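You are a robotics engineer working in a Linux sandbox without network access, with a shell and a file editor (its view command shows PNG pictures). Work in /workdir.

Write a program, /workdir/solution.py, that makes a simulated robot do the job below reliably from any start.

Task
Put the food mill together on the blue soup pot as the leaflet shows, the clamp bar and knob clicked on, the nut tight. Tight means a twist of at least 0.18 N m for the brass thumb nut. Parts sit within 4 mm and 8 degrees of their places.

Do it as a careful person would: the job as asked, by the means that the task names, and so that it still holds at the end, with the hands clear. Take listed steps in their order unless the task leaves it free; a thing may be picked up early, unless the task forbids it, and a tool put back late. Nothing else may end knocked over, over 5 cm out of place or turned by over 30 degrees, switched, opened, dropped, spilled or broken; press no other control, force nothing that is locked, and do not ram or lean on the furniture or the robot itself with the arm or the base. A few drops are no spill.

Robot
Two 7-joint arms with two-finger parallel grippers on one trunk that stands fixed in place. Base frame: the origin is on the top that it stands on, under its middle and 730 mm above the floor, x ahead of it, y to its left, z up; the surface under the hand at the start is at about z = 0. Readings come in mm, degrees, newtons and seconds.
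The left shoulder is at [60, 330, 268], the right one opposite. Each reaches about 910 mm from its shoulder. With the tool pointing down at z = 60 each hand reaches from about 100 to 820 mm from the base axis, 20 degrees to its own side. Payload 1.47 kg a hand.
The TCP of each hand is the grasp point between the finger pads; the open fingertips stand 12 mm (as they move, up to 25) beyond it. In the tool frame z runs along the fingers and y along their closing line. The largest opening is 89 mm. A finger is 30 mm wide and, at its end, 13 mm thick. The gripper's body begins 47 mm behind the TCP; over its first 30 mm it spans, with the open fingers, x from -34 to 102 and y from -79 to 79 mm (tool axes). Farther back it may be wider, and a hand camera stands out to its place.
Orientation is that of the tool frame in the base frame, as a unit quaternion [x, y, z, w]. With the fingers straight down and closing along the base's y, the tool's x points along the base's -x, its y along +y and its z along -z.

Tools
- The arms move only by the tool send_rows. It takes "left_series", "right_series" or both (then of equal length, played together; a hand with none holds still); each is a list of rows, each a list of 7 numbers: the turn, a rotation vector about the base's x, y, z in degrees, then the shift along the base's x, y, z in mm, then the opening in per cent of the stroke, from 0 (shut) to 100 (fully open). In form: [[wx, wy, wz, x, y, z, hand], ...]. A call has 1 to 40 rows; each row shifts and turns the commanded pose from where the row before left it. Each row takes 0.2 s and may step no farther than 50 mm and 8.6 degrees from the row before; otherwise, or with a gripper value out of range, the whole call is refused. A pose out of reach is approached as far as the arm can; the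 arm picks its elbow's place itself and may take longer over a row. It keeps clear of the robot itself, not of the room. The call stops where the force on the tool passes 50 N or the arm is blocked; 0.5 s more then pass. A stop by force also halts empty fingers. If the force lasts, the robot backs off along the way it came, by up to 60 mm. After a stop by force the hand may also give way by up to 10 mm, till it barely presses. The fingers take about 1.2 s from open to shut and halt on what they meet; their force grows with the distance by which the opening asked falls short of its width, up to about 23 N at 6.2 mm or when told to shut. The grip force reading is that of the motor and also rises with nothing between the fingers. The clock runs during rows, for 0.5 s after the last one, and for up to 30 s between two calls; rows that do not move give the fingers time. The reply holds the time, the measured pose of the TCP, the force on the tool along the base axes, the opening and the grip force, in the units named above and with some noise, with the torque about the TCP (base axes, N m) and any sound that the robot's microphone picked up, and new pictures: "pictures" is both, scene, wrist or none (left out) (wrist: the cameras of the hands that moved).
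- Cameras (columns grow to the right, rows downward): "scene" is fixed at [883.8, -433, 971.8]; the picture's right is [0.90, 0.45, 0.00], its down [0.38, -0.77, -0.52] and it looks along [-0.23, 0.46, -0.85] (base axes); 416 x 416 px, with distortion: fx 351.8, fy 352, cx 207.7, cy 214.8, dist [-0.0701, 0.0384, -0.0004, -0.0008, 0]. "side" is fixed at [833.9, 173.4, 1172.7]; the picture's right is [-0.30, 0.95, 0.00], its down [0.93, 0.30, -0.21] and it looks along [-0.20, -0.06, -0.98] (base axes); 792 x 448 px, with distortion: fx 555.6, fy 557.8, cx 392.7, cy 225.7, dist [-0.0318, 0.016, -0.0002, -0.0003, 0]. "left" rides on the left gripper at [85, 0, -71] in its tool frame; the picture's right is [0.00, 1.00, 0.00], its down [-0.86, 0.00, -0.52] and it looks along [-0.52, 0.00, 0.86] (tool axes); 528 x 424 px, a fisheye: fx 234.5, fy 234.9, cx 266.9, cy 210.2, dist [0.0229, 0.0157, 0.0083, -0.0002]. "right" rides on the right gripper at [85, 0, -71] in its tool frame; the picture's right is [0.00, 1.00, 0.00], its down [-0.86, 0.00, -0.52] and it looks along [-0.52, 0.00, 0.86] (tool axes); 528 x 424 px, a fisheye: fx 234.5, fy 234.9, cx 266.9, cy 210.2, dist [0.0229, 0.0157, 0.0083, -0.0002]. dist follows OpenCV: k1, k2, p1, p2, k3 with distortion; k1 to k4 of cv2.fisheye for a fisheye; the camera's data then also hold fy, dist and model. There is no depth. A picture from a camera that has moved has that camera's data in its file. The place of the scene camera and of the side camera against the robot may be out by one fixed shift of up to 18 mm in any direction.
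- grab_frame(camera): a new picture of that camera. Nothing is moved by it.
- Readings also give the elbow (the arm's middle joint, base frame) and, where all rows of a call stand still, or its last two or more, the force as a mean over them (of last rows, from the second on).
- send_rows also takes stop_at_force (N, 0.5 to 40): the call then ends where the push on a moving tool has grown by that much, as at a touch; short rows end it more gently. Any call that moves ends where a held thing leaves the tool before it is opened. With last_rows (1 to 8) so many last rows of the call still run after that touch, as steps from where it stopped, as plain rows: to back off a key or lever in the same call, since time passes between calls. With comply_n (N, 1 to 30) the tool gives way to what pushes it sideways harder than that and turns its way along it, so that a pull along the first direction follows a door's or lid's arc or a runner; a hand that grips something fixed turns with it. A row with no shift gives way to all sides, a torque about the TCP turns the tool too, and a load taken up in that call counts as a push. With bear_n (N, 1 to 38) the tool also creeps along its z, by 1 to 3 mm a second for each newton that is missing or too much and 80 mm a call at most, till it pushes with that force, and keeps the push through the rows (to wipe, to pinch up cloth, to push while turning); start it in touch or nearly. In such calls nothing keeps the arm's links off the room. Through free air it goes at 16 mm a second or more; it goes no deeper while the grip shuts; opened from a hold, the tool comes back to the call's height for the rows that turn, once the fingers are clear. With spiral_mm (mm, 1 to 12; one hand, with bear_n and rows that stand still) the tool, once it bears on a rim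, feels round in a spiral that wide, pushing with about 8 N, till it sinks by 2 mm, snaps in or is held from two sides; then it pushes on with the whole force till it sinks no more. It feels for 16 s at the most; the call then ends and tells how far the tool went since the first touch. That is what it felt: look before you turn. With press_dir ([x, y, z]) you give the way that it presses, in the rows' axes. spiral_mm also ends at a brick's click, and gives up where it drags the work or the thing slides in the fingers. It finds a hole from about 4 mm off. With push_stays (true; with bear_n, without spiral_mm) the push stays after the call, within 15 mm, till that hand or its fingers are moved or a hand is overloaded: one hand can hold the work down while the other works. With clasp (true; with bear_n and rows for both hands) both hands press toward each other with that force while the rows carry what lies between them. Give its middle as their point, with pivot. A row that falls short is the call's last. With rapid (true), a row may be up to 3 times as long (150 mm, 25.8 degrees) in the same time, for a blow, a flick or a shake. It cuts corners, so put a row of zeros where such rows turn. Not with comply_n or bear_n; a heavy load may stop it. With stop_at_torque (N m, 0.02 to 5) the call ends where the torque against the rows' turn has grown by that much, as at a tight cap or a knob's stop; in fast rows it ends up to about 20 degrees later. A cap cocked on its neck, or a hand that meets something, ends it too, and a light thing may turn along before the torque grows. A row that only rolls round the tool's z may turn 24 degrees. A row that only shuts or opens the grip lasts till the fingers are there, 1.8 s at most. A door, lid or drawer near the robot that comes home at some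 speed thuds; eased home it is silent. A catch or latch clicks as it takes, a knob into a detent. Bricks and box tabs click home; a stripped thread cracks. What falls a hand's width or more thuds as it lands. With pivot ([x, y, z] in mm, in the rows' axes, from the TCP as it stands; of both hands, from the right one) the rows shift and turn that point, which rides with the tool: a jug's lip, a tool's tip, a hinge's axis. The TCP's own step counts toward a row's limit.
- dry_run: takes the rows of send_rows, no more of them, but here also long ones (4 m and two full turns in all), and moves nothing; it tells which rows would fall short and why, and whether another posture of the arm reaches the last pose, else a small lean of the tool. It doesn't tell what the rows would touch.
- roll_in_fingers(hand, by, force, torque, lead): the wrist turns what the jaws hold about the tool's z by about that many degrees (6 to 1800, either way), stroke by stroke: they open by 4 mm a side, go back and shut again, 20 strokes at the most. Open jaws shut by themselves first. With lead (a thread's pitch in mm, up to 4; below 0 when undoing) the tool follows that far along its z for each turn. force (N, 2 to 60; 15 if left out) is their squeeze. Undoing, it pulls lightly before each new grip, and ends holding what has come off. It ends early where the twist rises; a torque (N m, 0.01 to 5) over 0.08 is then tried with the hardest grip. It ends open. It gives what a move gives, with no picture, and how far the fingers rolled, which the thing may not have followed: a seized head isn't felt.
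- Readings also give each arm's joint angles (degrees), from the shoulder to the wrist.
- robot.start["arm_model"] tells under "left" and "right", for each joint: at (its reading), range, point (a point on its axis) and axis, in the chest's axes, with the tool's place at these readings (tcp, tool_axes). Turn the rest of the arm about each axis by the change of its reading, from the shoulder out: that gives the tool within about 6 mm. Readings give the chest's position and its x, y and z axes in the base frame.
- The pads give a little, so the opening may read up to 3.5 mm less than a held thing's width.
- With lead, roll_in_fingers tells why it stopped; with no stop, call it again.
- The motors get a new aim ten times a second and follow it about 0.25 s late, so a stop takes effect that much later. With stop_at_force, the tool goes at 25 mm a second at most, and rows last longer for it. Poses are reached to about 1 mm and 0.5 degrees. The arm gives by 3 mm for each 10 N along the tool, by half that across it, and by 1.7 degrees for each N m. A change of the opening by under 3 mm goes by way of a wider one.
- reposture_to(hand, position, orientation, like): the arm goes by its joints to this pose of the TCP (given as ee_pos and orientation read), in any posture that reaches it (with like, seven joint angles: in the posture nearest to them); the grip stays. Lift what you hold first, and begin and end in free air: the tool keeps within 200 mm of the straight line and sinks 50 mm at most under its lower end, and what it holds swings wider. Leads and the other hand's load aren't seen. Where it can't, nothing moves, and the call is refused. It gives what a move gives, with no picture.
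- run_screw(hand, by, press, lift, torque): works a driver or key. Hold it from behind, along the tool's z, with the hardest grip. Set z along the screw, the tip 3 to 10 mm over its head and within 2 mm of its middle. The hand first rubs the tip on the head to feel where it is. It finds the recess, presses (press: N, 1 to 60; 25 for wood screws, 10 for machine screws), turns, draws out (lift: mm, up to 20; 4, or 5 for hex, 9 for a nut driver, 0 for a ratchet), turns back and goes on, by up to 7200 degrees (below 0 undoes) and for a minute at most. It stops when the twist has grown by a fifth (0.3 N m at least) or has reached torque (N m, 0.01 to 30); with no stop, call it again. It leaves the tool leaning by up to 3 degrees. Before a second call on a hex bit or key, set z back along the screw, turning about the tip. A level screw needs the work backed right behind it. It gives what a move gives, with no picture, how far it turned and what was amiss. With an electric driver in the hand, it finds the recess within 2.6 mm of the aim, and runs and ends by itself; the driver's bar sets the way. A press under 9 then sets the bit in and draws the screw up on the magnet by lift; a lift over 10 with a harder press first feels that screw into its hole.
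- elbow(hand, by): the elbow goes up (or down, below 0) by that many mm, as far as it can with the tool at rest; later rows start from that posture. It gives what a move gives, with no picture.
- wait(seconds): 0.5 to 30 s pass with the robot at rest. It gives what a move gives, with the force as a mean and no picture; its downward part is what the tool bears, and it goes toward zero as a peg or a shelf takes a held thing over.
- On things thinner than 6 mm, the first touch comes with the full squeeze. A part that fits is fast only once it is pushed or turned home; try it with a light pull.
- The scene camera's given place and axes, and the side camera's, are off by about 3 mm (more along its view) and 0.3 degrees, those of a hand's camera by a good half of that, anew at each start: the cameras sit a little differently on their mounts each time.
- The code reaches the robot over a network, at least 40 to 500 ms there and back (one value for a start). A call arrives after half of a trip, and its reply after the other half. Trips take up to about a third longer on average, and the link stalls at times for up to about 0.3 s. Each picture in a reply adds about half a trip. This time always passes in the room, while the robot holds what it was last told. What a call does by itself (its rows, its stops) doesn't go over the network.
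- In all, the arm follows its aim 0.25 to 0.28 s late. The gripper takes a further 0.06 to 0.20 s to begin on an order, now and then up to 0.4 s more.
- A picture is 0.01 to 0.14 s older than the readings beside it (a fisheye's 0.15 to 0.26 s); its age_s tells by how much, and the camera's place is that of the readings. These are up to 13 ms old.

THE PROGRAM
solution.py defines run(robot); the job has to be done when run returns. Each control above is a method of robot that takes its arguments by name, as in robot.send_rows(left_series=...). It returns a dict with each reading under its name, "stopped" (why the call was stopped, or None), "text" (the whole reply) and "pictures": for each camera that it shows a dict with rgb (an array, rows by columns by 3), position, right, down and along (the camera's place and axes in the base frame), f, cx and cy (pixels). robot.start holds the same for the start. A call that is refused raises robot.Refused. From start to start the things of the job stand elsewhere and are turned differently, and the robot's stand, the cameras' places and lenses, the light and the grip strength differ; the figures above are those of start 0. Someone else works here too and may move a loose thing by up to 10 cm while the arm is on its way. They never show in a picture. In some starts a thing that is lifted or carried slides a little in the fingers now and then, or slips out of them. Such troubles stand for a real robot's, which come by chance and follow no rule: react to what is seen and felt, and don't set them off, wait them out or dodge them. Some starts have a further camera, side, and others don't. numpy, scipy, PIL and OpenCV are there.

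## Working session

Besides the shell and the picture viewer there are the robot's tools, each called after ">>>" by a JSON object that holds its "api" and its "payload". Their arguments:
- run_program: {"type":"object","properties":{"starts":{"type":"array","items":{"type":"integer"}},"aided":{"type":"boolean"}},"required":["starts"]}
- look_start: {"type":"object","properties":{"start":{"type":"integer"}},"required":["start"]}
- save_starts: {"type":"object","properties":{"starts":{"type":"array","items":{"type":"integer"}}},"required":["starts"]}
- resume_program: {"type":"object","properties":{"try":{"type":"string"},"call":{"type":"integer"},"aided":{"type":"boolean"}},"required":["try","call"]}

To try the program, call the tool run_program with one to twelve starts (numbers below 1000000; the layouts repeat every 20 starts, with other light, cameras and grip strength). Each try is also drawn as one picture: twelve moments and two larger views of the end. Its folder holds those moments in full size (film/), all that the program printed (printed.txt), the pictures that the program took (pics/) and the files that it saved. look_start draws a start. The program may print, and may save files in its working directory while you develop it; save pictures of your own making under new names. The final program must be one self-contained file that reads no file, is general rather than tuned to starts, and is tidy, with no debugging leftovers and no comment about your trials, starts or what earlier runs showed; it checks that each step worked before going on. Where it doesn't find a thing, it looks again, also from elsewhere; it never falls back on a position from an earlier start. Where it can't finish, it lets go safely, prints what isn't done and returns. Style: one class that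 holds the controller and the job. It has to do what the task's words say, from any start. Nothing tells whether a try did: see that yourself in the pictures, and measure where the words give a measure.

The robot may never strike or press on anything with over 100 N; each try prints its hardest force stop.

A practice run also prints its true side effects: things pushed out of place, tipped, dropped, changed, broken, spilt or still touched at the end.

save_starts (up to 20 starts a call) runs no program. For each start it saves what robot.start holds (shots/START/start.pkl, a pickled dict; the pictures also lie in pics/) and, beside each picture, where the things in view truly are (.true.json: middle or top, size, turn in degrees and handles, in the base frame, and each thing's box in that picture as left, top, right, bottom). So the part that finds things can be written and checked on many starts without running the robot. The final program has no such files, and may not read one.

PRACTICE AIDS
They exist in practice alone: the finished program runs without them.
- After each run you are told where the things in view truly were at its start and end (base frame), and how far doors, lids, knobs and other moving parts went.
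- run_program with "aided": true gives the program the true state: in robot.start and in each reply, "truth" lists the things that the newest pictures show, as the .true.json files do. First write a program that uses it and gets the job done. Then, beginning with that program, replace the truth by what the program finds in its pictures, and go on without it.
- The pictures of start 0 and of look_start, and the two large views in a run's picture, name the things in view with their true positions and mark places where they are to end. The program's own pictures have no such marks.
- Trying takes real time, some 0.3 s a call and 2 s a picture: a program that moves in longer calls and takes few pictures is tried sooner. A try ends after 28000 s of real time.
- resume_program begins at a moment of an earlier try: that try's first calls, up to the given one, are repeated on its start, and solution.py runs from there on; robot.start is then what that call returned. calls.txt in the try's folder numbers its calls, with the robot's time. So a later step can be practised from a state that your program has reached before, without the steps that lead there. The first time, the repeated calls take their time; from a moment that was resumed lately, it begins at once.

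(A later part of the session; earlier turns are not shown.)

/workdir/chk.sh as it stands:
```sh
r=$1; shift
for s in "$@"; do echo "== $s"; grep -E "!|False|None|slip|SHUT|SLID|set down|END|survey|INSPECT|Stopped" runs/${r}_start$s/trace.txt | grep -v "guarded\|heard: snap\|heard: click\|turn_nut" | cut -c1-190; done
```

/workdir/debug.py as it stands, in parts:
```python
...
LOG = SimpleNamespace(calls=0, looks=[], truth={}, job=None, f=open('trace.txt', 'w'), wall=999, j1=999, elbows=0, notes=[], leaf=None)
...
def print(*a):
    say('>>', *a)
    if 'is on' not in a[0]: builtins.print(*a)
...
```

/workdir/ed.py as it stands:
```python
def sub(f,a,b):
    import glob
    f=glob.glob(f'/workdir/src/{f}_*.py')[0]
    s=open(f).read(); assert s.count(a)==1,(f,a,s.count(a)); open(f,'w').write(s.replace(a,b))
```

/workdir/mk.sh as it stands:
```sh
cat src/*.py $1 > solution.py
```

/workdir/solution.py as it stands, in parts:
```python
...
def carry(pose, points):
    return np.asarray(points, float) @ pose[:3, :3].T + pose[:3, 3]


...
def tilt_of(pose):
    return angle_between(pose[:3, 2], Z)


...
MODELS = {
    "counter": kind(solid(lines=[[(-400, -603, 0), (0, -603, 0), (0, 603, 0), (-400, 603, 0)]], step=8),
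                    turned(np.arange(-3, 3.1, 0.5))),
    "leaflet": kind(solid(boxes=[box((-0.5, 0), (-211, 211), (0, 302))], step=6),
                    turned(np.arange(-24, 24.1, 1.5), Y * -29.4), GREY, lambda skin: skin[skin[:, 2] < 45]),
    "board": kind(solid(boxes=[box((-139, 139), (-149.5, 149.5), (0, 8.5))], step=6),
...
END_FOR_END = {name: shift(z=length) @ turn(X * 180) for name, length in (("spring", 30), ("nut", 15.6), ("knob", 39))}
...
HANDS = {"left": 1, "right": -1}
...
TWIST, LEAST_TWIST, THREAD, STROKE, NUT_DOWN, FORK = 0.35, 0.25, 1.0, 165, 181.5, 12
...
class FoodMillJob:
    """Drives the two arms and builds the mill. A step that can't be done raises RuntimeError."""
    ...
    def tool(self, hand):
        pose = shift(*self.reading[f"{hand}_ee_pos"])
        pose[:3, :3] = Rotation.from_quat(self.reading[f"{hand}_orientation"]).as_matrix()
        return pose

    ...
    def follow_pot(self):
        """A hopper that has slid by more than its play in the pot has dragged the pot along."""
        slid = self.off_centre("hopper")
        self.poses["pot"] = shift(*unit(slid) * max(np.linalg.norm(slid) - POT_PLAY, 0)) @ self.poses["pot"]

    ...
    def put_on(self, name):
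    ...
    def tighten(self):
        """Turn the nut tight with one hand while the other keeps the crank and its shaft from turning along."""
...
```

```bash
cd /workdir && cp -r src old/src_043 && grep -n "^PARTS" -A14 src/d_planning.py && cat > e35.py <<'EOF'
from ed import sub
sub('e', '''TWIST, LEAST_TWIST, THREAD, STROKE, NUT_DOWN, FORK = 0.35, 0.25, 1.0, 165, 181.5, 12
''', '''TWIST, LEAST_TWIST, THREAD, STROKE, FORK = 0.35, 0.25, 1.0, 165, 12
NUT_SUNK, NUT_DOWN = 182.8, 181.5
''')
sub('e', '''        self.built, self.nut_tight = [], False
''', '''        self.built, self.nut_started, self.nut_tight = [], False, False
''')
sub('e', '''pose[2, 3] < NUT_DOWN and apart''', '''pose[2, 3] < NUT_SUNK and apart''')
sub('e', '''        """Turn the nut until it is seen to be down and has twice met the twist; tells whether it came to that."""
''', '''        """Turn the nut until it is seen to be down and has twice met the twist; tells whether it came to that.

        A nut that has sunk before its first turn is upside down.
        """
''')
sub('e', '''            self.follow_pot()
            stuck, down =''', '''            self.follow_pot()
            if not self.nut_started and self.poses["nut"][2, 3] < NUT_SUNK:
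                self.poses["nut"] = self.poses["nut"] @ END_FOR_END["nut"]
                return False
            self.nut_started = True
            stuck, down =''')
sub('e', '''        while len(failed) < 4:
            plan = plan_tightening''', '''        for _ in range(5):
            plan = plan_tightening''')
sub('e', '''                return
            failed.append(plan)
''', '''                return
            if tilt_of(self.poses["nut"]) > 90:
                self.built.remove("nut")
                self.put_on("nut")
                self.built.append("nut")
                continue
            failed.append(plan)
''')
EOF
python3 e35.py && sh mk.sh debug.py && python3 -c "import ast;ast.parse(open('solution.py').read())" && cat dev.py | head -60; sed -n 150,290p src/d_planning.py
```

```text
26:PARTS = {
27-    "hopper": part("pot", (0, 0, 70.3), (45, 23), hold(6, (-28, 4), RIM)),
28-    "disc": part("hopper", (0, 0, 2.5), (90, 8), hold(11.6, (4, 24), turned(AROUND))),
29-    "paddle": part("disc", (0, 0, 3.2), (85, 17), hold(12.4, (54, 88), turned(AROUND))),
30-    "spring": part("paddle", (0, 0, 31), (100, 86, 61, 42), hold(19.6, (1, 29), turned(AROUND))),
31-    "bar": part("paddle", (0, 0, 54.5), (78, 53, 28, 14), hold(26.6, (10, 30), turned((0, 180))),
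32-                hold(26.6, (17, 30), turned(AROUND), 6)),
33-    "crank": part("paddle", (0, 0, 88), (45, 29, 16), hold(22, (0, 13.8), turned((0, 180))),
34-                  hold(7.6, (6.5, 28), [shift(62) @ frame for frame in turned(AROUND)], 7)),
35-    "nut": part("paddle", (0, 0, 109), (26, 8), hold(26.6, (0, 15.6), turned(AROUND))),
36-    "knob": part("crank", (62, 0, 5.3), (46, 29), hold(25.6, (6, 34), turned(AROUND))),
37-}
38-HALFWAY_UP = {"bar": turned([0], X * 24, X * -24, Y * 60, Y * -60), "crank": turned([0], Y * 65),
39-              "nut": [turn(Y * 90) @ spin for spin in turned(AROUND[::3])]}
40-
import glob,pickle,json,sys,time
import numpy as np
np.set_printoptions(precision=2,suppress=True,linewidth=170)
for _f in sorted(glob.glob('/workdir/src/*.py')): exec(compile(open(_f).read(),_f,'exec'))
def L(run,n): return pickle.load(open(f'/workdir/runs/{run}/{n}.pkl','rb'))
def campose(p):
    T=np.eye(4); M=np.array([p['right'],p['down'],p['along']]).T; u,_,vt=np.linalg.svd(M); T[:3,:3]=u@vt; T[:3,3]=p['position']; return T
def sheet(ims,cols,out='/workdir/v/a.png'):
    ims=[np.clip(i,0,255).astype(np.uint8) for i in ims]
    ims=[np.repeat(i[...,None],3,2) if i.ndim==2 else i for i in ims]
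    while len(ims)%cols: ims.append(np.zeros_like(ims[0]))
    cv2.imwrite(out,np.vstack([np.hstack(ims[i:i+cols]) for i in range(0,len(ims),cols)])[...,::-1])
def overlay(view,items,n=400,others=(),pad=8,label=None,dots=True):
    px=[]
    for m,pose in items:
        p,_=visible_edges(m,carry(inverse(pose),view.camera[:3,3])); p=carry(pose,p)
        px.append(project(view,p[in_sight(view,p,others)]))
    allp=px[0] if len(px[0]) else project(view,carry(items[0][1],items[0][0].skin))
    lo,hi=allp.min(0),allp.max(0); c=(lo+hi)/2; h=(hi-lo).max()/2+pad; s=n/(2*h)
    M=np.array([[s,0,-(c[0]-h)*s],[0,s,-(c[1]-h)*s]])
    im=np.clip(cv2.warpAffine(view.rgb,M,(n,n),flags=cv2.INTER_CUBIC),0,255).astype(np.uint8)
    for q,col in zip(px,[(0,255,0),(0,255,255),(255,0,255)]*5):
        for u in (q-(c-h))*s if dots else []: cv2.circle(im,(int(u[0]*16),int(u[1]*16)),14,col,-1,cv2.LINE_AA,4)
    if label: cv2.putText(im,label,(4,16),0,0.5,(255,255,0),1)
    return im
def desc(T): return f"{T[:3,3]} yaw {yaw_of(T):.1f} tilt {tilt_of(T):.1f}"
def nominal():
    M=np.eye(4); a=math.radians(31.125)
    M[:3,:3]=np.array([[0,1,0],[-math.cos(a),0,-math.sin(a)],[-math.sin(a),0,math.cos(a)]]).T; M[:3,3]=[85.15,0,-70.25]; return M
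def pert(M,x): return placed(turn(x[3:6])@M,M[:3,3]+x[:3])
def joint(views,setup,x,sig,reaches=(8,4,2,2)):
    """setup(x)-> list of (model,pose,view index,camera pose). generic GN"""
    x=np.array(x,float); x0=x.copy(); prior=np.diag(1/np.square(sig))
    for reach in reaches:
        base=setup(x); alt=[setup(x+0.01*e) for e in np.eye(len(x))]; F=[]
        for k,(m,T,i,C) in enumerate(base):
            views[i].camera=C; e=edge_evidence(m,T,views[i],reach,())
            if not e: continue
            rel=inverse(C)@T@shift(*m.middle); D=[]
            for a in alt:
                d=inverse(rel)@inverse(a[k][3])@a[k][1]@shift(*m.middle); D.append(np.r_[d[:3,3],rotation_of(d)]/0.01)
            F.append((e[0]@np.array(D).T,*e[1:]))
        J,pl,st,sh=(np.concatenate(i) for i in zip(*F)); ch=np.zeros(len(x))
        for w in np.geomspace(reach/2,max(reach/5,.6),8):
            be=st*np.exp(-.5*((pl-(J@ch)[:,None])/w)**2); ma=be.sum(1)+1e-9
            W=J.T*(sh*ma/(ma+.25))/(6*w*w+2); ch=np.linalg.solve(W@J+prior,W@((be*pl).sum(1)/ma)-prior@(x-x0))
        x+=ch
    sc=(st*np.exp(-.5*((pl-(J@ch)[:,None])/.8)**2)).max(1)@sh/sh.sum()
    return x,sc,np.sqrt(np.diag(np.linalg.inv(W@J+prior)))
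def hough(views,T,rr,zz,res=0.25,arc=(0,360),per=False):
    rs=np.arange(*rr,res); zs=np.arange(*zz,res)[::-1]; ang=np.radians(np.linspace(*arc,72,endpoint=False)); out=[]
    R_,Z_=np.meshgrid(rs,zs)
    for v in views:
        acc=np.zeros(R_.shape)
        for a in ang:
            P=np.stack([R_*np.cos(a),R_*np.sin(a),Z_],-1); u=project(v,carry(T,P)); t=unit(project(v,carry(T,P+.1*np.array([-np.sin(a),np.cos(a),0])))-u)
            gx,gy=(sample(s,u) for s in v.slopes); g=np.linalg.norm(-gx*t[...,1:]+gy*t[...,:1],axis=-1); gt=np.linalg.norm(gx*t[...,:1]+gy*t[...,1:],axis=-1)
            acc+=np.clip(np.minimum(g,.12)-gt,0,None)
        out.append(acc/len(ang))
    im=np.mean(out,0); return im,rs,zs

    def cost(angles):
        costs = [awkwardness(angles := angles_for(arm, angles, pose)) for pose in poses]
        return max(costs) + np.mean(costs)

    least, best, tool = cost(angles) - 1, [], skeleton(arm, angles).tool
    for way in (1, -1):
        steps, drift = [angles], way * np.eye(7)[0]
        while len(steps) < 10 and least > len(steps) / 10:
            idle = np.linalg.svd(skeleton(arm, steps[-1]).rates)[2][-1]
            drift = idle * math.copysign(12, idle @ drift)
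            steps.append(angles_for(arm, steps[-1] + drift, tool))
            if awkwardness(steps[-1]) > awkwardness(angles) + 5:
                break
            if (total := cost(steps[-1]) + len(steps) / 10) < least:
                least, best = total, steps[1:]
    return best


def posture(arm, tool):
    """The arm at a tool pose with its elbow up: its stretch, its shoulder's angles, its wrist's twist, bend and roll."""
    along, shoulder = tool[:3, 2], arm.shoulder
    flange = tool[:3, 3] - 246.8 * along
    fore = unit((flange - shoulder) * (1, 1, 0))
    for _ in range(5):
        out = unit(fore - (fore @ along) * along)
        wrist = flange - 76 * out
        stretch = float(np.linalg.norm(wrist - shoulder))
        side = unit(np.array([shoulder[1] - wrist[1], wrist[0] - shoulder[0], 0.0]))
        rise = math.degrees(math.acos(np.clip((297.7 ** 2 + stretch ** 2 - 351.2 ** 2) / (2 * 297.7 * stretch), -1, 1)))
        elbow = shoulder + 297.7 * carry(turn(side * -rise), unit(wrist - shoulder))
        fore = carry(turn(side * 12.75), unit(wrist - elbow))
    hinge = np.cross(out, along)
    return SimpleNamespace(stretch=stretch, inward=-arm.side * heading(wrist - shoulder),
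                           forward=angle_between(wrist - shoulder, Z) - rise - 10.2, twist=angle_between(hinge, side),
                           bend=angle_between(fore, along), roll=heading((out @ tool[:3, 0], hinge @ tool[:3, 0])),
                           bones=bones(elbow, wrist, hinge, tool))


def strain(arm, tool, rise, heights):
    """The cost of a tool pose to an arm; infinite where it can't. With a rise, it must also lift it and draw it back."""
    lean, costs, crowded = angle_between(tool[:3, 2], -Z), [], 0
    for pose in [tool, shift(z=rise) @ tool, tool @ shift(z=-55)][:1 if not rise else 2 if lean < 8 else 3]:
        up = posture(arm, pose)
        if not (230 < up.stretch < FULL_STRETCH and 12 < up.bend < 150 and up.twist < 115 and abs(up.roll) < 160
                and headroom(heights, underside(up.bones)) > 5):
            return math.inf
        if crowding(arm, up.inward, up.forward) > crowded:
            crowded = max(crowded, min(crowding(arm, up.inward + swing, up.forward + swing ** 2 / 100) + swing / 15
                                       for swing in (0, 15, 30)))
        costs.append(max(up.stretch - 590, 0) ** 2 / 400 + max(abs(up.roll) - 110, 0) / 30 + max(30 - up.bend, 0) / 10)
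    return lean / 25 + min(crowded, 10 + crowded / 3) + sum(costs) / len(costs)


@functools.cache
def pad_offsets(width, low, high, pitch):
    """The ways to lay the pads over a part's span at this pitch, as (cost, tool's pose in the frame), best first.

    Fingers that come from the side should reach well past the axis, or a round part may be squeezed out.
    """
    tip, margin = fingertip(width), 0.5 + 4.5 * math.sin(math.radians(pitch)) ** 2
    axis = between(Z * low, Z * high, 0.25)
    options = []
    for slide, depth in itertools.product((0, 5, -5, 10, -10), np.arange((high - low) / 2 + 1.5, -8, -1.5)):
        pose = shift(z=(low + high) / 2) @ turn(Y * pitch) @ DOWN @ shift(slide, 0, depth - tip)
        x, _, z = carry(inverse(pose), axis).T
        within = tip - z[(abs(x) < 14) & (z < tip - 0.5) & (z > tip - 40)]
        if 0.25 * len(within) >= 7:
            contact = 0.25 * np.minimum(within / margin, 1).sum()
            options.append((100 / contact + abs(slide) * 0.15 + abs(pitch) / 12 + depth / 50, pose))
    return sorted(options, key=lambda option: option[0])


def plan_move(name, pose, goals, rise, arms, heights, failed):
    """The cheapest grasp that takes a part from its pose to one of the goals, given as (cost, pose).

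    arms maps each hand to its arm and its tool's present pose; grasps like the failed ones cost more.
    The cost is infinite where there is none.
    """
    skin = thinned(MODELS[name].skin, 400)
    sites = [(spec, frame) for spec in PARTS[name].holds for frame in spec.frames]
    best, known = SimpleNamespace(cost=math.inf), {}

    def effort(hand, tool, lift):
        key = hand, lift, (np.rint(tool[:3] * (30, 30, 30, 0.2)) + 0.0).tobytes()
        if key not in known:
            known[key] = strain(arms[hand][0], tool, lift, heights)
        return known[key]

    def clear(tool, width, play):
        return headroom(heights, carry(tool, gripper(width + 4, width + play).skin)) > 1.2

    for pitch, (spec, frame), hand in itertools.product(PITCHES, sites, arms):
        offsets = pad_offsets(spec.width, *spec.span, pitch)
        usual = frame @ offsets[0][1]
        tool = pose @ usual
        if spec.cost + offsets[0][0] >= best.cost or tool[2, 2] > -0.35 or abs(tool[2, 1]) > 0.6:
            continue
        start = spec.cost + effort(hand, tool, 60) + 2 * abs(tool[2, 1]) + apart(tool, arms[hand][1]) / 600
        start += askew(tool, arms[hand][1]) / 180
        start += sum(20 for other in failed if apart(tool, other) < 30 and askew(tool, other) < 40)
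        if start + offsets[0][0] >= best.cost:
            continue
        ends = [(cost + effort(hand, goal @ usual, rise) + abs(wrap(yaw_of(goal) - yaw_of(pose))) / 360, goal)
                for cost, goal in goals if goal[2] @ usual[:, 2] < 0.1 and abs(goal[2] @ usual[:, 1]) < abs(tool[2, 1]) + 0.18]
        ends = sorted((end for end in ends if end[0] < math.inf), key=lambda end: end[0])
        for (grip_cost, offset), (play, play_cost) in itertools.product(offsets, ((16, 0), (9, 1.5))) if ends else ():
            grip, cost = frame @ offset, start + grip_cost + play_cost
            if cost + ends[0][0] >= best.cost or not clear(pose @ grip, spec.width, play):
                continue
            if distance(gripper(spec.width + play, spec.width + play), carry(inverse(grip), skin)).min() < 0.3:
                continue
            for end_cost, goal in ends:
                if cost + end_cost < best.cost and clear(goal @ grip, spec.width, 12):
                    best = SimpleNamespace(cost=cost + end_cost, name=name, pose=pose, hand=hand, grip=grip, goal=goal,
                                           width=spec.width, gap=spec.width + play)
    return best


def plan_push(hopper, step, arms, heights):
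    """The best grasp of the hopper's rim to push it along by a step, as nearly from behind as can be."""
    best = SimpleNamespace(cost=math.inf)
    for hand, frame, pitch in itertools.product(HANDS, RIM, PITCHES[:5]):
        grasp = hopper @ frame @ pad_offsets(6, -28, 4, pitch)[0][1]
        cost = angle_between((hopper - hopper @ frame)[:3, 3] * (1, 1, 0), step) / 5
        cost += strain(arms[hand], grasp, 60, heights) + strain(arms[hand], shift(*step) @ grasp, 60, heights)
        if cost < best.cost and headroom(heights, carry(grasp, gripper(10, 22).skin)) > 3:
            best = SimpleNamespace(cost=cost, hand=hand, grasp=grasp)
    return best


def plan_tightening(crank, arms, heights, wide, failed=()):
    """The best way for one hand to turn the nut while the other, lying nearly level, holds the crank's pin."""
    best = SimpleNamespace(cost=math.inf)
    for turner, holder in itertools.permutations(HANDS):
        over = carry(crank, (0, 0, 45))
        twist = level(over, heading(over - arms[turner].shoulder) + 180) @ DOWN
        rolling, turning = strain(arms[turner], twist, 25, heights), posture(arms[turner], twist).bones
        for bearing, lean in itertools.product((0, 15, -15, 30, -30), (75, 82)):
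            hold = (level(carry(crank, (62, 0, 26)), yaw_of(crank) + bearing) @ turn(Y * lean) @ turn(Z * 180) @ DOWN
                    @ shift(z=-14))
```

>>> {"api": "run_program", "payload": {"starts": [89,93,94,95]}}

```text
start 89: the program ran to its end; ended at 890 s after 428 calls; force stops 0; side effects: none; picture: runs/044_start89/film.png
truly, at the start (base frame, mm): enamel soup pot middle [592.0, 24.0, 45.0], turned 85.0 degrees; mill hopper middle [479.0, -233.0, 44.0], turned -85.0 degrees; sieve disc middle [521.0, 260.0, 22.0], turned 120.0 degrees; mill paddle middle [348.0, 402.0, 58.0], turned 16.0 degrees; coil spring middle [654.0, -326.0, 24.0], turned 133.0 degrees; crank arm middle [715.0, 309.0, 15.0], turned 76.0 degrees; clamp bar middle [525.0, 470.0, 25.0], turned 131.0 degrees; brass thumb nut middle [561.0, -408.0, 15.0], turned 164.0 degrees; crank knob middle [431.0, -22.0, 19.0], turned -90.0 degrees; leaflet middle [219.0, 64.0, 133.0], turned 83.0 degrees; beech board middle [522.0, -256.0, 5.0], turned 97.0 degrees
truly, at the end (base frame, mm): enamel soup pot middle [593.0, 24.0, 45.0], turned 84.0 degrees; mill hopper middle [631.0, 12.0, 105.0], turned -17.0 degrees; sieve disc middle [593.0, 24.0, 87.0], turned 119.0 degrees; mill paddle middle [592.0, 24.0, 133.0], turned -109.0 degrees; coil spring middle [593.0, 24.0, 124.0], turned 125.0 degrees; crank arm middle [585.0, -6.0, 180.0], turned -103.0 degrees; clamp bar middle [593.0, 23.0, 147.0], turned 163.0 degrees; brass thumb nut middle [592.0, 24.0, 187.0], turned 73.0 degrees; crank knob middle [578.0, -36.0, 189.0], turned -93.0 degrees; beech board middle [518.0, 395.0, 15.0], turned 88.0 degrees; beech board middle [522.0, -256.0, 5.0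], turned 97.0 degrees
The nut is tight.
The food mill is put together.

start 93: the program ran to its end; ended at 1109 s after 505 calls; force stops 0; side effects: none; picture: runs/044_start93/film.png
truly, at the start (base frame, mm): enamel soup pot middle [447.0, 53.0, 45.0], turned 86.0 degrees; mill hopper middle [449.0, -292.0, 44.0], turned -94.0 degrees; sieve disc middle [447.0, 231.0, 22.0], turned -96.0 degrees; mill paddle middle [376.0, 474.0, 58.0], turned -18.0 degrees; coil spring middle [645.0, -431.0, 10.0], turned -4.0 degrees; crank arm middle [647.0, 172.0, 20.0], turned -36.0 degrees; clamp bar middle [572.0, 304.0, 25.0], turned -92.0 degrees; brass thumb nut middle [700.0, -43.0, 8.0], turned 83.0 degrees; crank knob middle [555.0, -12.0, 19.0], turned 174.0 degrees; beech board middle [521.0, -247.0, 5.0], turned 88.0 degrees; leaflet middle [217.0, 23.0, 133.0], turned 82.0 degrees; beech board middle [540.0, 350.0, 15.0], turned 86.0 degrees
truly, at the end (base frame, mm): enamel soup pot middle [448.0, 54.0, 45.0], turned 86.0 degrees; mill hopper middle [487.0, 63.0, 105.0], turned 16.0 degrees; sieve disc middle [448.0, 52.0, 87.0], turned -93.0 degrees; mill paddle middle [447.0, 52.0, 133.0], turned -76.0 degrees; coil spring middle [447.0, 52.0, 124.0], turned -19.0 degrees; crank arm middle [458.0, 23.0, 180.0], turned -71.0 degrees; clamp bar middle [448.0, 52.0, 147.0], turned 16.0 degrees; brass thumb nut middle [447.0, 52.0, 187.0], turned -38.0 degrees; crank knob middle [468.0, -7.0, 189.0], turned -177.0 degrees; beech board middle [521.0, -247.0, 5.0], turned 88.0 degrees; beech board middle [540.0, 350.0, 15.0], turned 86.0 degrees
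The spring slipped out of the fingers.
The nut is tight.
The food mill is put together.

start 94: the program ran to its end; ended at 1054 s after 508 calls; force stops 0; side effects: none; picture: runs/044_start94/film.png
truly, at the start (base frame, mm): enamel soup pot middle [608.0, 64.0, 45.0], turned 150.0 degrees; mill hopper middle [474.0, -348.0, 44.0], turned 94.0 degrees; sieve disc middle [426.0, 105.0, 13.0], turned -85.0 degrees; mill paddle middle [383.0, 479.0, 65.0], turned 117.0 degrees; coil spring middle [580.0, -154.0, 24.0], turned -84.0 degrees; crank arm middle [703.0, 277.0, 15.0], turned -110.0 degrees; clamp bar middle [562.0, 350.0, 25.0], turned 93.0 degrees; brass thumb nut middle [697.0, -330.0, 8.0], turned 74.0 degrees; crank knob middle [598.0, -309.0, 28.0], turned 80.0 degrees; leaflet middle [240.0, 19.0, 133.0], turned 92.0 degrees; beech board middle [512.0, -284.0, 5.0], turned 95.0 degrees; beech board middle [518.0, 348.0, 15.0], turned 93.0 degrees
truly, at the end (base frame, mm): enamel soup pot middle [608.0, 64.0, 45.0], turned 150.0 degrees; mill hopper middle [646.0, 74.0, 105.0], turned 12.0 degrees; sieve disc middle [607.0, 66.0, 87.0], turned -79.0 degrees; mill paddle middle [606.0, 65.0, 133.0], turned -79.0 degrees; coil spring middle [606.0, 66.0, 124.0], turned -104.0 degrees; crank arm middle [614.0, 36.0, 180.0], turned -75.0 degrees; clamp bar middle [607.0, 65.0, 147.0], turned -168.0 degrees; brass thumb nut middle [606.0, 65.0, 187.0], turned -78.0 degrees; crank knob middle [623.0, 6.0, 189.0], turned 109.0 degrees; beech board middle [512.0, -284.0, 5.0], turned 95.0 degrees; beech board middle [518.0, 348.0, 15.0], turned 93.0 degrees
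The nut is tight.
The knob slipped out of the fingers.
The food mill is put together.

start 95: the program ran to its end; ended at 1131 s after 523 calls; force stops 0; side effects: none; picture: runs/044_start95/film.png
truly, at the start (base frame, mm): enamel soup pot middle [447.0, 8.0, 45.0], turned -130.0 degrees; mill hopper middle [424.0, -318.0, 44.0], turned -101.0 degrees; sieve disc middle [414.0, 229.0, 22.0], turned 19.0 degrees; mill paddle middle [639.0, 356.0, 63.0], turned 9.0 degrees; coil spring middle [541.0, -348.0, 24.0], turned -23.0 degrees; crank arm middle [607.0, 45.0, 15.0], turned 116.0 degrees; clamp bar middle [370.0, 386.0, 20.0], turned -30.0 degrees; brass thumb nut middle [665.0, -147.0, 8.0], turned -87.0 degrees; crank knob middle [597.0, -75.0, 19.0], turned -147.0 degrees; leaflet middle [176.0, -34.0, 133.0], turned 86.0 degrees; beech board middle [470.0, -316.0, 5.0], turned 79.0 degrees; beech board middle [485.0, 323.0, 15.0], turned 96.0 degrees
truly, at the end (base frame, mm): enamel soup pot middle [447.0, 8.0, 45.0], turned -130.0 degrees; mill hopper middle [412.0, 30.0, 105.0], turned 148.0 degrees; sieve disc middle [446.0, 8.0, 87.0], turned 15.0 degrees; mill paddle middle [447.0, 8.0, 133.0], turned 57.0 degrees; coil spring middle [446.0, 7.0, 124.0], turned -33.0 degrees; crank arm middle [461.0, 35.0, 180.0], turned 63.0 degrees; clamp bar middle [446.0, 8.0, 147.0], turned -32.0 degrees; brass thumb nut middle [447.0, 8.0, 187.0], turned 131.0 degrees; crank knob middle [475.0, 63.0, 189.0], turned -125.0 degrees; beech board middle [470.0, -316.0, 5.0], turned 79.0 degrees; beech board middle [485.0, 323.0, 15.0], turned 96.0 degrees
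The nut slipped out of the fingers.
The nut is tight.
The food mill is put together.
```

```bash
cd /workdir && sh chk.sh 044 89 93 94 95; grep -n "nut" runs/044_start89/trace.txt | cut -c1-170 | head -40
```

```text
== 89
11s #7 survey (0,)
842s #399 INSPECT [-3.2  0.8] [-3.1  0.6] 3.3
880s #423 INSPECT [-0.4 -0. ] [ 0.9 -0.8] -0.3
890s #428 END ['pot', 'hopper', 'disc', 'paddle', 'spring', 'bar', 'crank', 'nut', 'knob'] cpu 145 elbow-wall 284 j1 -2.0 steps 9
== 93
12s #7 survey (0,)
136s #56    ! stopped in row 3 (left hand): the held thing left the tool; the commanded pose is now the measured one
136s #57    ! stopped in row 1 (left hand): the held thing left the tool; the commanded pose is now the measured one
136s #57   grip False moved(tool) [0. 0. 0.] [-0.  0. -0.] [0.62, 0.28, 0.14, 0.16] gap 0.0 
142s #59 pick_up False gap 28.1
286s #136    ! stopped in row 3 (right hand): the held thing left the tool; the commanded pose is now the measured one
287s #137 >> The spring slipped out of the fingers.
291s #139 set down
322s #159 survey (0,)
922s #403    ! stopped in row 2 (right hand): the held thing left the tool; the commanded pose is now the measured one
1059s #476 INSPECT [-3.7 -2.4] [-3.5 -2.4] 4.7
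1097s #499 INSPECT [-0.1  0.6] [0.1 0.5] -1.2
1109s #505 END ['pot', 'hopper', 'disc', 'paddle', 'spring', 'bar', 'crank', 'nut', 'knob'] cpu 208 elbow-wall 288 j1 2.0 steps 8
== 94
14s #7 survey (0,)
185s #86   grip False moved(tool) [-0.3  0.5 24.9] [-0.3 -0.3  1. ] [0.52, 0.19, 0.11, 0.12] gap 12.4 
190s #89 pick_up False gap 27.9
851s #389    ! stopped in row 1 (right hand): the held thing left the tool; the commanded pose is now the measured one
852s #390 >> The knob slipped out of the fingers.
855s #392 set down
885s #411 survey (0,)
1008s #480 INSPECT [-4.4  0.9] [-4.4  1.2] -2.7
1044s #503 INSPECT [ 0.5 -1. ] [ 1.1 -1.3] -1.3
1054s #508 END ['pot', 'hopper', 'disc', 'paddle', 'spring', 'bar', 'crank', 'nut', 'knob'] cpu 173 elbow-wall 297 j1 -27.1 steps 12
== 95
15s #9 survey (0,)
464s #236    ! stopped in row 8 (left hand): the held thing left the tool; the commanded pose is now the measured one
469s #239 >> The nut slipped out of the fingers.
473s #241 set down
521s #271 survey (0,)
1077s #491 INSPECT [ 1.4 -1.9] [ 2.  -2.5] 6.7
1116s #515 INSPECT [ 0.5 -0.7] [0. 0.] -2.1
1131s #523 END ['pot', 'hopper', 'disc', 'paddle', 'spring', 'bar', 'crank', 'nut', 'knob'] cpu 178 elbow-wall 218 j1 0.9 steps 30
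81:409s #227 search nut 0.69  [ 560.5 -402.4    7.7] y-89.7 t38.1 
82:409s #227 APPROACH nut right final=True cost 10.7 w26.6 gap 42.6 grip [ 0.  -0.  27.9] pitch 0 goalyaw -75 j [-10  39 -22  93  45  82  34]
92:445s #250 SITS nut True [0.64, 0.64] [592.3  24.  184.9] y-75.0 t1.4 off [-0.3 -0.7 -0.1] 
93:445s #250 >> The nut is on.
96:472s #267   measure nut True [0.64] [592.3  23.4 185.7] y-74.9 t0.5 
98:530s #274 turn_nut 720 None holder F [-0.1, -0.5, 1.8]
100:542s #284   measure nut True [0.64] [592.2  23.6 183.9] y-74.9 t1.0 
102:603s #291 turn_nut 720 None holder F [-0.2, 0.2, 0.0]
104:616s #301   measure nut True [0.65] [592.8  22.4 181.9] y-74.9 t0.5 
106:675s #308 turn_nut 720 None holder F [0.1, -0.1, 1.5]
108:688s #318   measure nut True [0.65] [592.1  22.2 179.8] y-74.9 t0.9 
110:723s #325 turn_nut 720 211.0 holder F [-0.2, 0.2, 1.5]
112:736s #335   measure nut True [0.64] [595.   21.5 180. ] y-76.1 t0.6 
114:757s #342 turn_nut 720 17.0 holder F [0.3, -0.1, 0.4]
116:769s #351   measure nut True [0.63] [596.1  21.9 180. ] y-76.6 t0.6 
119:772s #353 >> The nut is tight.
147:890s #428 END ['pot', 'hopper', 'disc', 'paddle', 'spring', 'bar', 'crank', 'nut', 'knob'] cpu 145 elbow-wall 284 j1 -2.0 steps 9
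```

View /workdir/runs/044_start95/film.png

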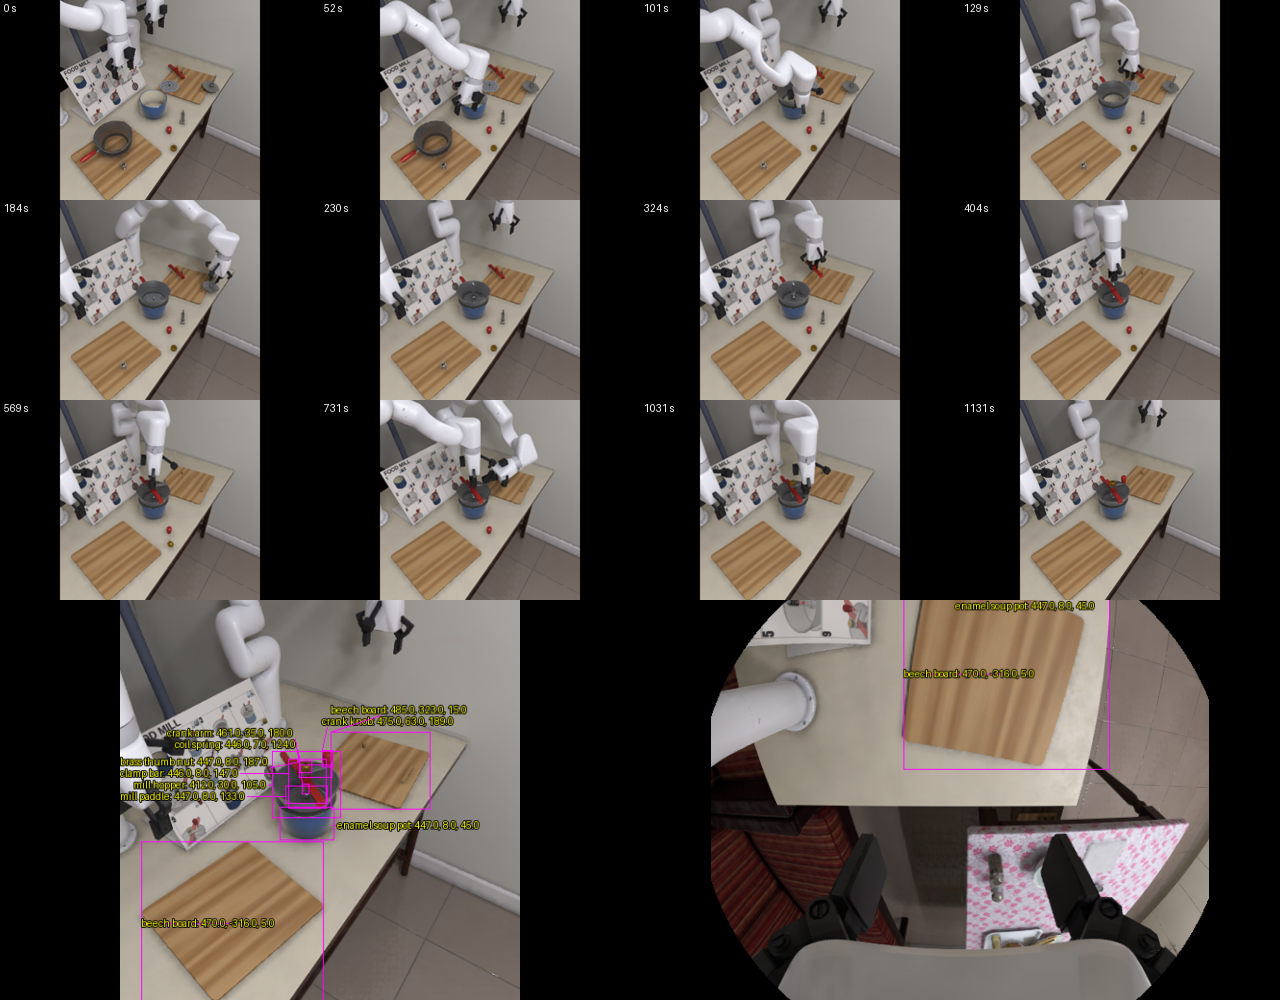

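```bash
cd /workdir && sed -n '/#39[0-9] \|#40[0-9] \|#41[0-9] /p' runs/044_start93/trace.txt | cut -c1-170; echo; sed -n 92,108p runs/043_start89/trace.txt | cut -c1-170; sed -n 290,302p runs/043_start89/calls.txt | cut -c1-140; grep -n "def restore" -A22 dev.py; cat exp16.py
```

```text
882s #393   track True [0.47] [0. 0. 0.] 
882s #393   measure nut True [0.65] [447.3  54.4 179.1] y150.0 t1.0 
882s #393 NUT before 
918s #400 turn_nut 720 215.0 holder F [-0.3, -0.5, 0.7]
922s #403    ! stopped in row 2 (right hand): the held thing left the tool; the commanded pose is now the measured one
935s #412   track True [0.47] [0. 0. 0.] 
935s #412   measure nut True [0.64] [451.7  52.6 178.8] y150.3 t1.1 
935s #412 NUT before 
958s #419 turn_nut 720 45.0 holder F [-0.7, 0.0, -0.5]

463s #258 search nut 0.59  [ 563.5 -193.4   22.4] y76.3 t90.8 
486s #268 search nut 0.53  [ 562.6 -193.1   17.8] y75.7 t88.6 
486s #268 APPROACH nut left final=True cost 16.7 w26.6 gap 42.6 grip [-17.    0.   15.4] pitch 66 goalyaw -105 j [ 36  45   2  71  26  56 -78]
501s #276   grip True moved(tool) [ 0.3 -0.1  0.4] [ 0.1  0.2 -0. ] [0.76, 0.74, 0.73, 0.74] gap 27.9 
501s #276 pick_up True gap 27.9
519s #285   grip True moved(tool) [ 0.1 -0.1 -0. ] [0.2 0.  0.3] [0.79, 0.27, 0.78, 0.77] gap 27.9 
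519s #285   track True [0.38] [0. 0. 0.] 
519s #285   blade -109.3 
519s #285   measure paddle True [0.21, 0.09, 0.12] [593.2  22.7  77.7] y-109.3 t0.9 
524s #289     guarded False left [0.2 0.1 8.6] F [-0.9, 0.2, 0.5] part [594.   24.3 189.7] y-105.3 t1.1
526s #291 lower True [592.7  22.9 180.6] y-104.8 t0.8 aim [593.9  24.4 185. ] y-105.0 t0.9
534s #297   track True [0.46] [0. 0. 0.] 
534s #297 SITS nut True [0.59, 0.57] [593.   22.8 181.9] y-105.0 t5.6 off [-0.2 -0.9 -3.1] 
534s #297 >> The nut is on.
543s #303     steer left 2 [ 21. -15. -35. 113.   2.  84. -74.] -> [  5. -13. -21. 113.   6.  85. -77.]
561s #313 HOLD True right 6.0 gap 7.9 [  9.  16.   4. 126. 105.  58.  37.]
577s #324   track True [0.43] [0. 0. 0.] 
290 524.6 s send_rows
291 526.2 s send_rows
292 527.2 s send_rows
293 528.8 s send_rows
294 530.7 s send_rows
295 531.5 s send_rows
296 533.0 s send_rows
297 533.8 s send_rows
298 536.3 s send_rows
299 537.9 s send_rows
300 539.5 s send_rows
301 541.1 s send_rows
302 542.3 s reposture_to
114:def restore(run,call):
115-    D=L(run,'log'); l=[x for x in D['looks'] if x['call']<=call][-1]
116-    J=FoodMillJob(Fake(int(run.split('start')[1]))); J.counter=D['counter']; J.mounts=D['mounts']; J.chromas=D['chromas']
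117-    J.fixtures=[(MODELS[n],p) for n,p in zip(('leaflet','board','board','fittings'),D['fixtures'])]
118-    J.poses=dict(l['poses']); J.built=list(l['built']); J.l=l; J.D=D; tools=dict(l['tools']); J.tool=lambda h:tools[h]; J.tools=tools; J.aims=dict(tools)
119-    return J
120-def setup(J):
121-    J.wall=J.counter[1,3]+585; lf=carry(J.fixtures[0][1],MODELS['leaflet'].points)
122-    for a in J.arms.values(): a.ridge=lf[lf[:,2]>190]; a.wall=J.wall
123-_restore=restore
124:def restore(run,call):
125-    J=_restore(run,call); setup(J); return J


# practice only: drop chosen parts once, early in their first carry
import random
_tv = FoodMillJob.travel
def tv(s, hand, goal, raised=False, onward=()):
    if not hasattr(LOG, 'drop'):
        LOG.rng = random.Random(int(abs(s.robot.start['left_ee_pos'][0] * 10 + s.robot.start['right_ee_pos'][1] * 1000)))
        LOG.drop = set(LOG.rng.sample(['disc', 'paddle', 'spring', 'bar', 'crank', 'knob'], 3)); say('WILL DROP', LOG.drop)
    if s.load and s.load.name in LOG.drop and s.holds():
        LOG.drop.discard(s.load.name)
        f = s.follow; state = dict(n=LOG.rng.choice([5, 7, 9, 12]))
        def follow(paths, step=20, **o):
            poses = paths.get(hand)
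            if poses and state['n'] > 0:
                if len(poses) < state['n']:
                    state['n'] -= len(poses); return f(paths, step, **o)
                n = state['n']; state['n'] = 0
                rows = rows_through([s.aims[hand], *poses[:n + 1]], step)
                k = max(len(rows) - 3, 0)
                s.note(s.robot.send_rows(**{f'{hand}_series': [[*r, 0 if i < k else (s.load.width + 14) / 0.89] for i, r in enumerate(rows)][:40]}))
                s.aims[hand] = s.tool(hand); say('DROPPED', s.load.name, desc(s.held_pose()))
                s.opening[hand] = (s.load.width + 14) / 0.89; f({hand: []})
                return False
            return f(paths, step, **o)
        s.follow = follow
        try: return _tv(s, hand, goal, raised, onward)
        finally: del s.follow
    return _tv(s, hand, goal, raised, onward)
FoodMillJob.travel = tv
```

```bash
cd /workdir && grep -n "def arm_of" -A16 src/d_planning.py; grep -n "class Fake" -A8 dev.py; ls shots | tr '\n' ' '; grep -l "resume\|log.pkl" exp*.py; cat exp15.py | head -40
```

```text
92:def arm_of(start, hand):
93-    """An arm as it stood at the start, with room for what it has to keep off: the wall's y and the leaflet's top ridge."""
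94-    model, chest = start["arm_model"][hand], np.array(start["chest position"])
95-    points, tool = chest + model["point"], shift(*chest + model["tcp"])
96-    tool[:3, :3] = np.transpose(model["tool_axes"])
97-    return SimpleNamespace(side=HANDS[hand], shoulder=points[0], angles=np.array(model["at"]), points=points,
98-                           axes=np.array(model["axis"]), tool=tool, wall=math.inf, ridge=np.zeros((1, 3)))
99-
100-
101-def bones(elbow, wrist, hinge, tool):
102-    """Points along the middle of a forearm and its wrist."""
103-    return np.vstack([between(elbow, wrist, 40), between(wrist - 75 * hinge, wrist + 75 * hinge, 50),
104-                      carry(tool, between(Z * -292, Z * -132, 40))])
105-
106-
107-def underside(points):
108-    return (points[:, None] + SKIRT).reshape(-1, 3)
97:class Fake:
98-    Refused=KeyError
99-    def __init__(s,n): s.start=pickle.load(open(f'/workdir/shots/{n%20}/start.pkl','rb'))
100-def survey(s):
101-    P=pickle.load(open(glob.glob(f'/workdir/runs/01[01]_start{s}/survey.pkl')[0],'rb'))
102-    if s in(2,18): P=P[:6]
103-    J=FoodMillJob(Fake(s)); shots=[(p['hand'],p,p['tool'],p['gap']) for p in P]; J.calibrate(shots); V=[J.view_of(*x) for x in shots]
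104-    T={}
105-    for p in P:
0 1 10 11 12 13 14 15 16 17 18 19 2 3 4 5 6 7 8 9 exp6.py


_sr = FoodMillJob.sits_right
def sr(s, name, views):
    r = _sr(s, name, views)
    if name == 'nut' and r and not getattr(LOG, 'flipped', 0):
        LOG.flipped = 1; say('FORCE FLIP'); s.poses['nut'] = s.poses['nut'] @ END_FOR_END['nut']; return False
    return r
FoodMillJob.sits_right = sr
```

>>> {"api": "save_starts", "payload": {"starts": [89]}}

```text
shots/89: start.pkl, pics/000_scene.true.json, pics/000_right.true.json, pics/000_left.true.json, pics/000_side.true.json
```

```bash
cd /workdir && cat > exp17.py <<'EOF'


# practice only: go on from a moment of an earlier try
def _init(s, robot, _f=FoodMillJob.__init__):
    here = robot.start
    _f(s, SimpleNamespace(start=pickle.load(open('/workdir/shots/89/start.pkl', 'rb'))))
    s.robot, s.reading = robot, here
    s.aims = {h: s.tool(h) for h in HANDS}
    D = pickle.load(open('/workdir/runs/043_start89/log.pkl', 'rb')); l = [x for x in D['looks'] if x['call'] <= 324][-1]
    s.counter, s.mounts, s.chromas = D['counter'], D['mounts'], D['chromas']
    s.fixtures = [(MODELS[n], p) for n, p in zip(('leaflet', 'board', 'board', 'fittings'), D['fixtures'])]
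    s.poses, s.built, s.catches = dict(l['poses']), list(l['built']), 1
    s.wall = s.counter[1, 3] + 585; lf = carry(s.fixtures[0][1], MODELS['leaflet'].points)
    for a in s.arms.values(): a.ridge = lf[lf[:, 2] > 190]; a.wall = s.wall
    LOG.job = s
FoodMillJob.__init__ = _init
def _build(s):
    s.tighten(); print('The nut is tight.')
FoodMillJob.build = _build
EOF
sh mk.sh "debug.py exp17.py" && tail -3 solution.py && python3 -c "
import pickle
D=pickle.load(open('/workdir/runs/043_start89/log.pkl','rb')); l=[x for x in D['looks'] if x['call']<=324][-1]; print(l['call'],l['built'],l['poses']['nut'][:3,3])"
```

```text
def _build(s):
    s.tighten(); print('The nut is tight.')
FoodMillJob.build = _build
324 ['pot', 'hopper', 'disc', 'paddle', 'spring', 'bar', 'crank', 'nut'] [592.99158307  22.81762389 181.94469574]
```

```bash
cd /workdir && sh mk.sh && python3 -c "import ast;ast.parse(open('solution.py').read())" && grep -c "" solution.py && grep -n "open(\|pickle\|LOG\|truth\|/workdir" solution.py; tail -4 solution.py; md5sum solution.py; cp solution.py old/clean_045.py
```

```text
2025


def run(robot):
    FoodMillJob(robot).run()
c6720fd433e4f06dd79facaf3962c585  solution.py
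```

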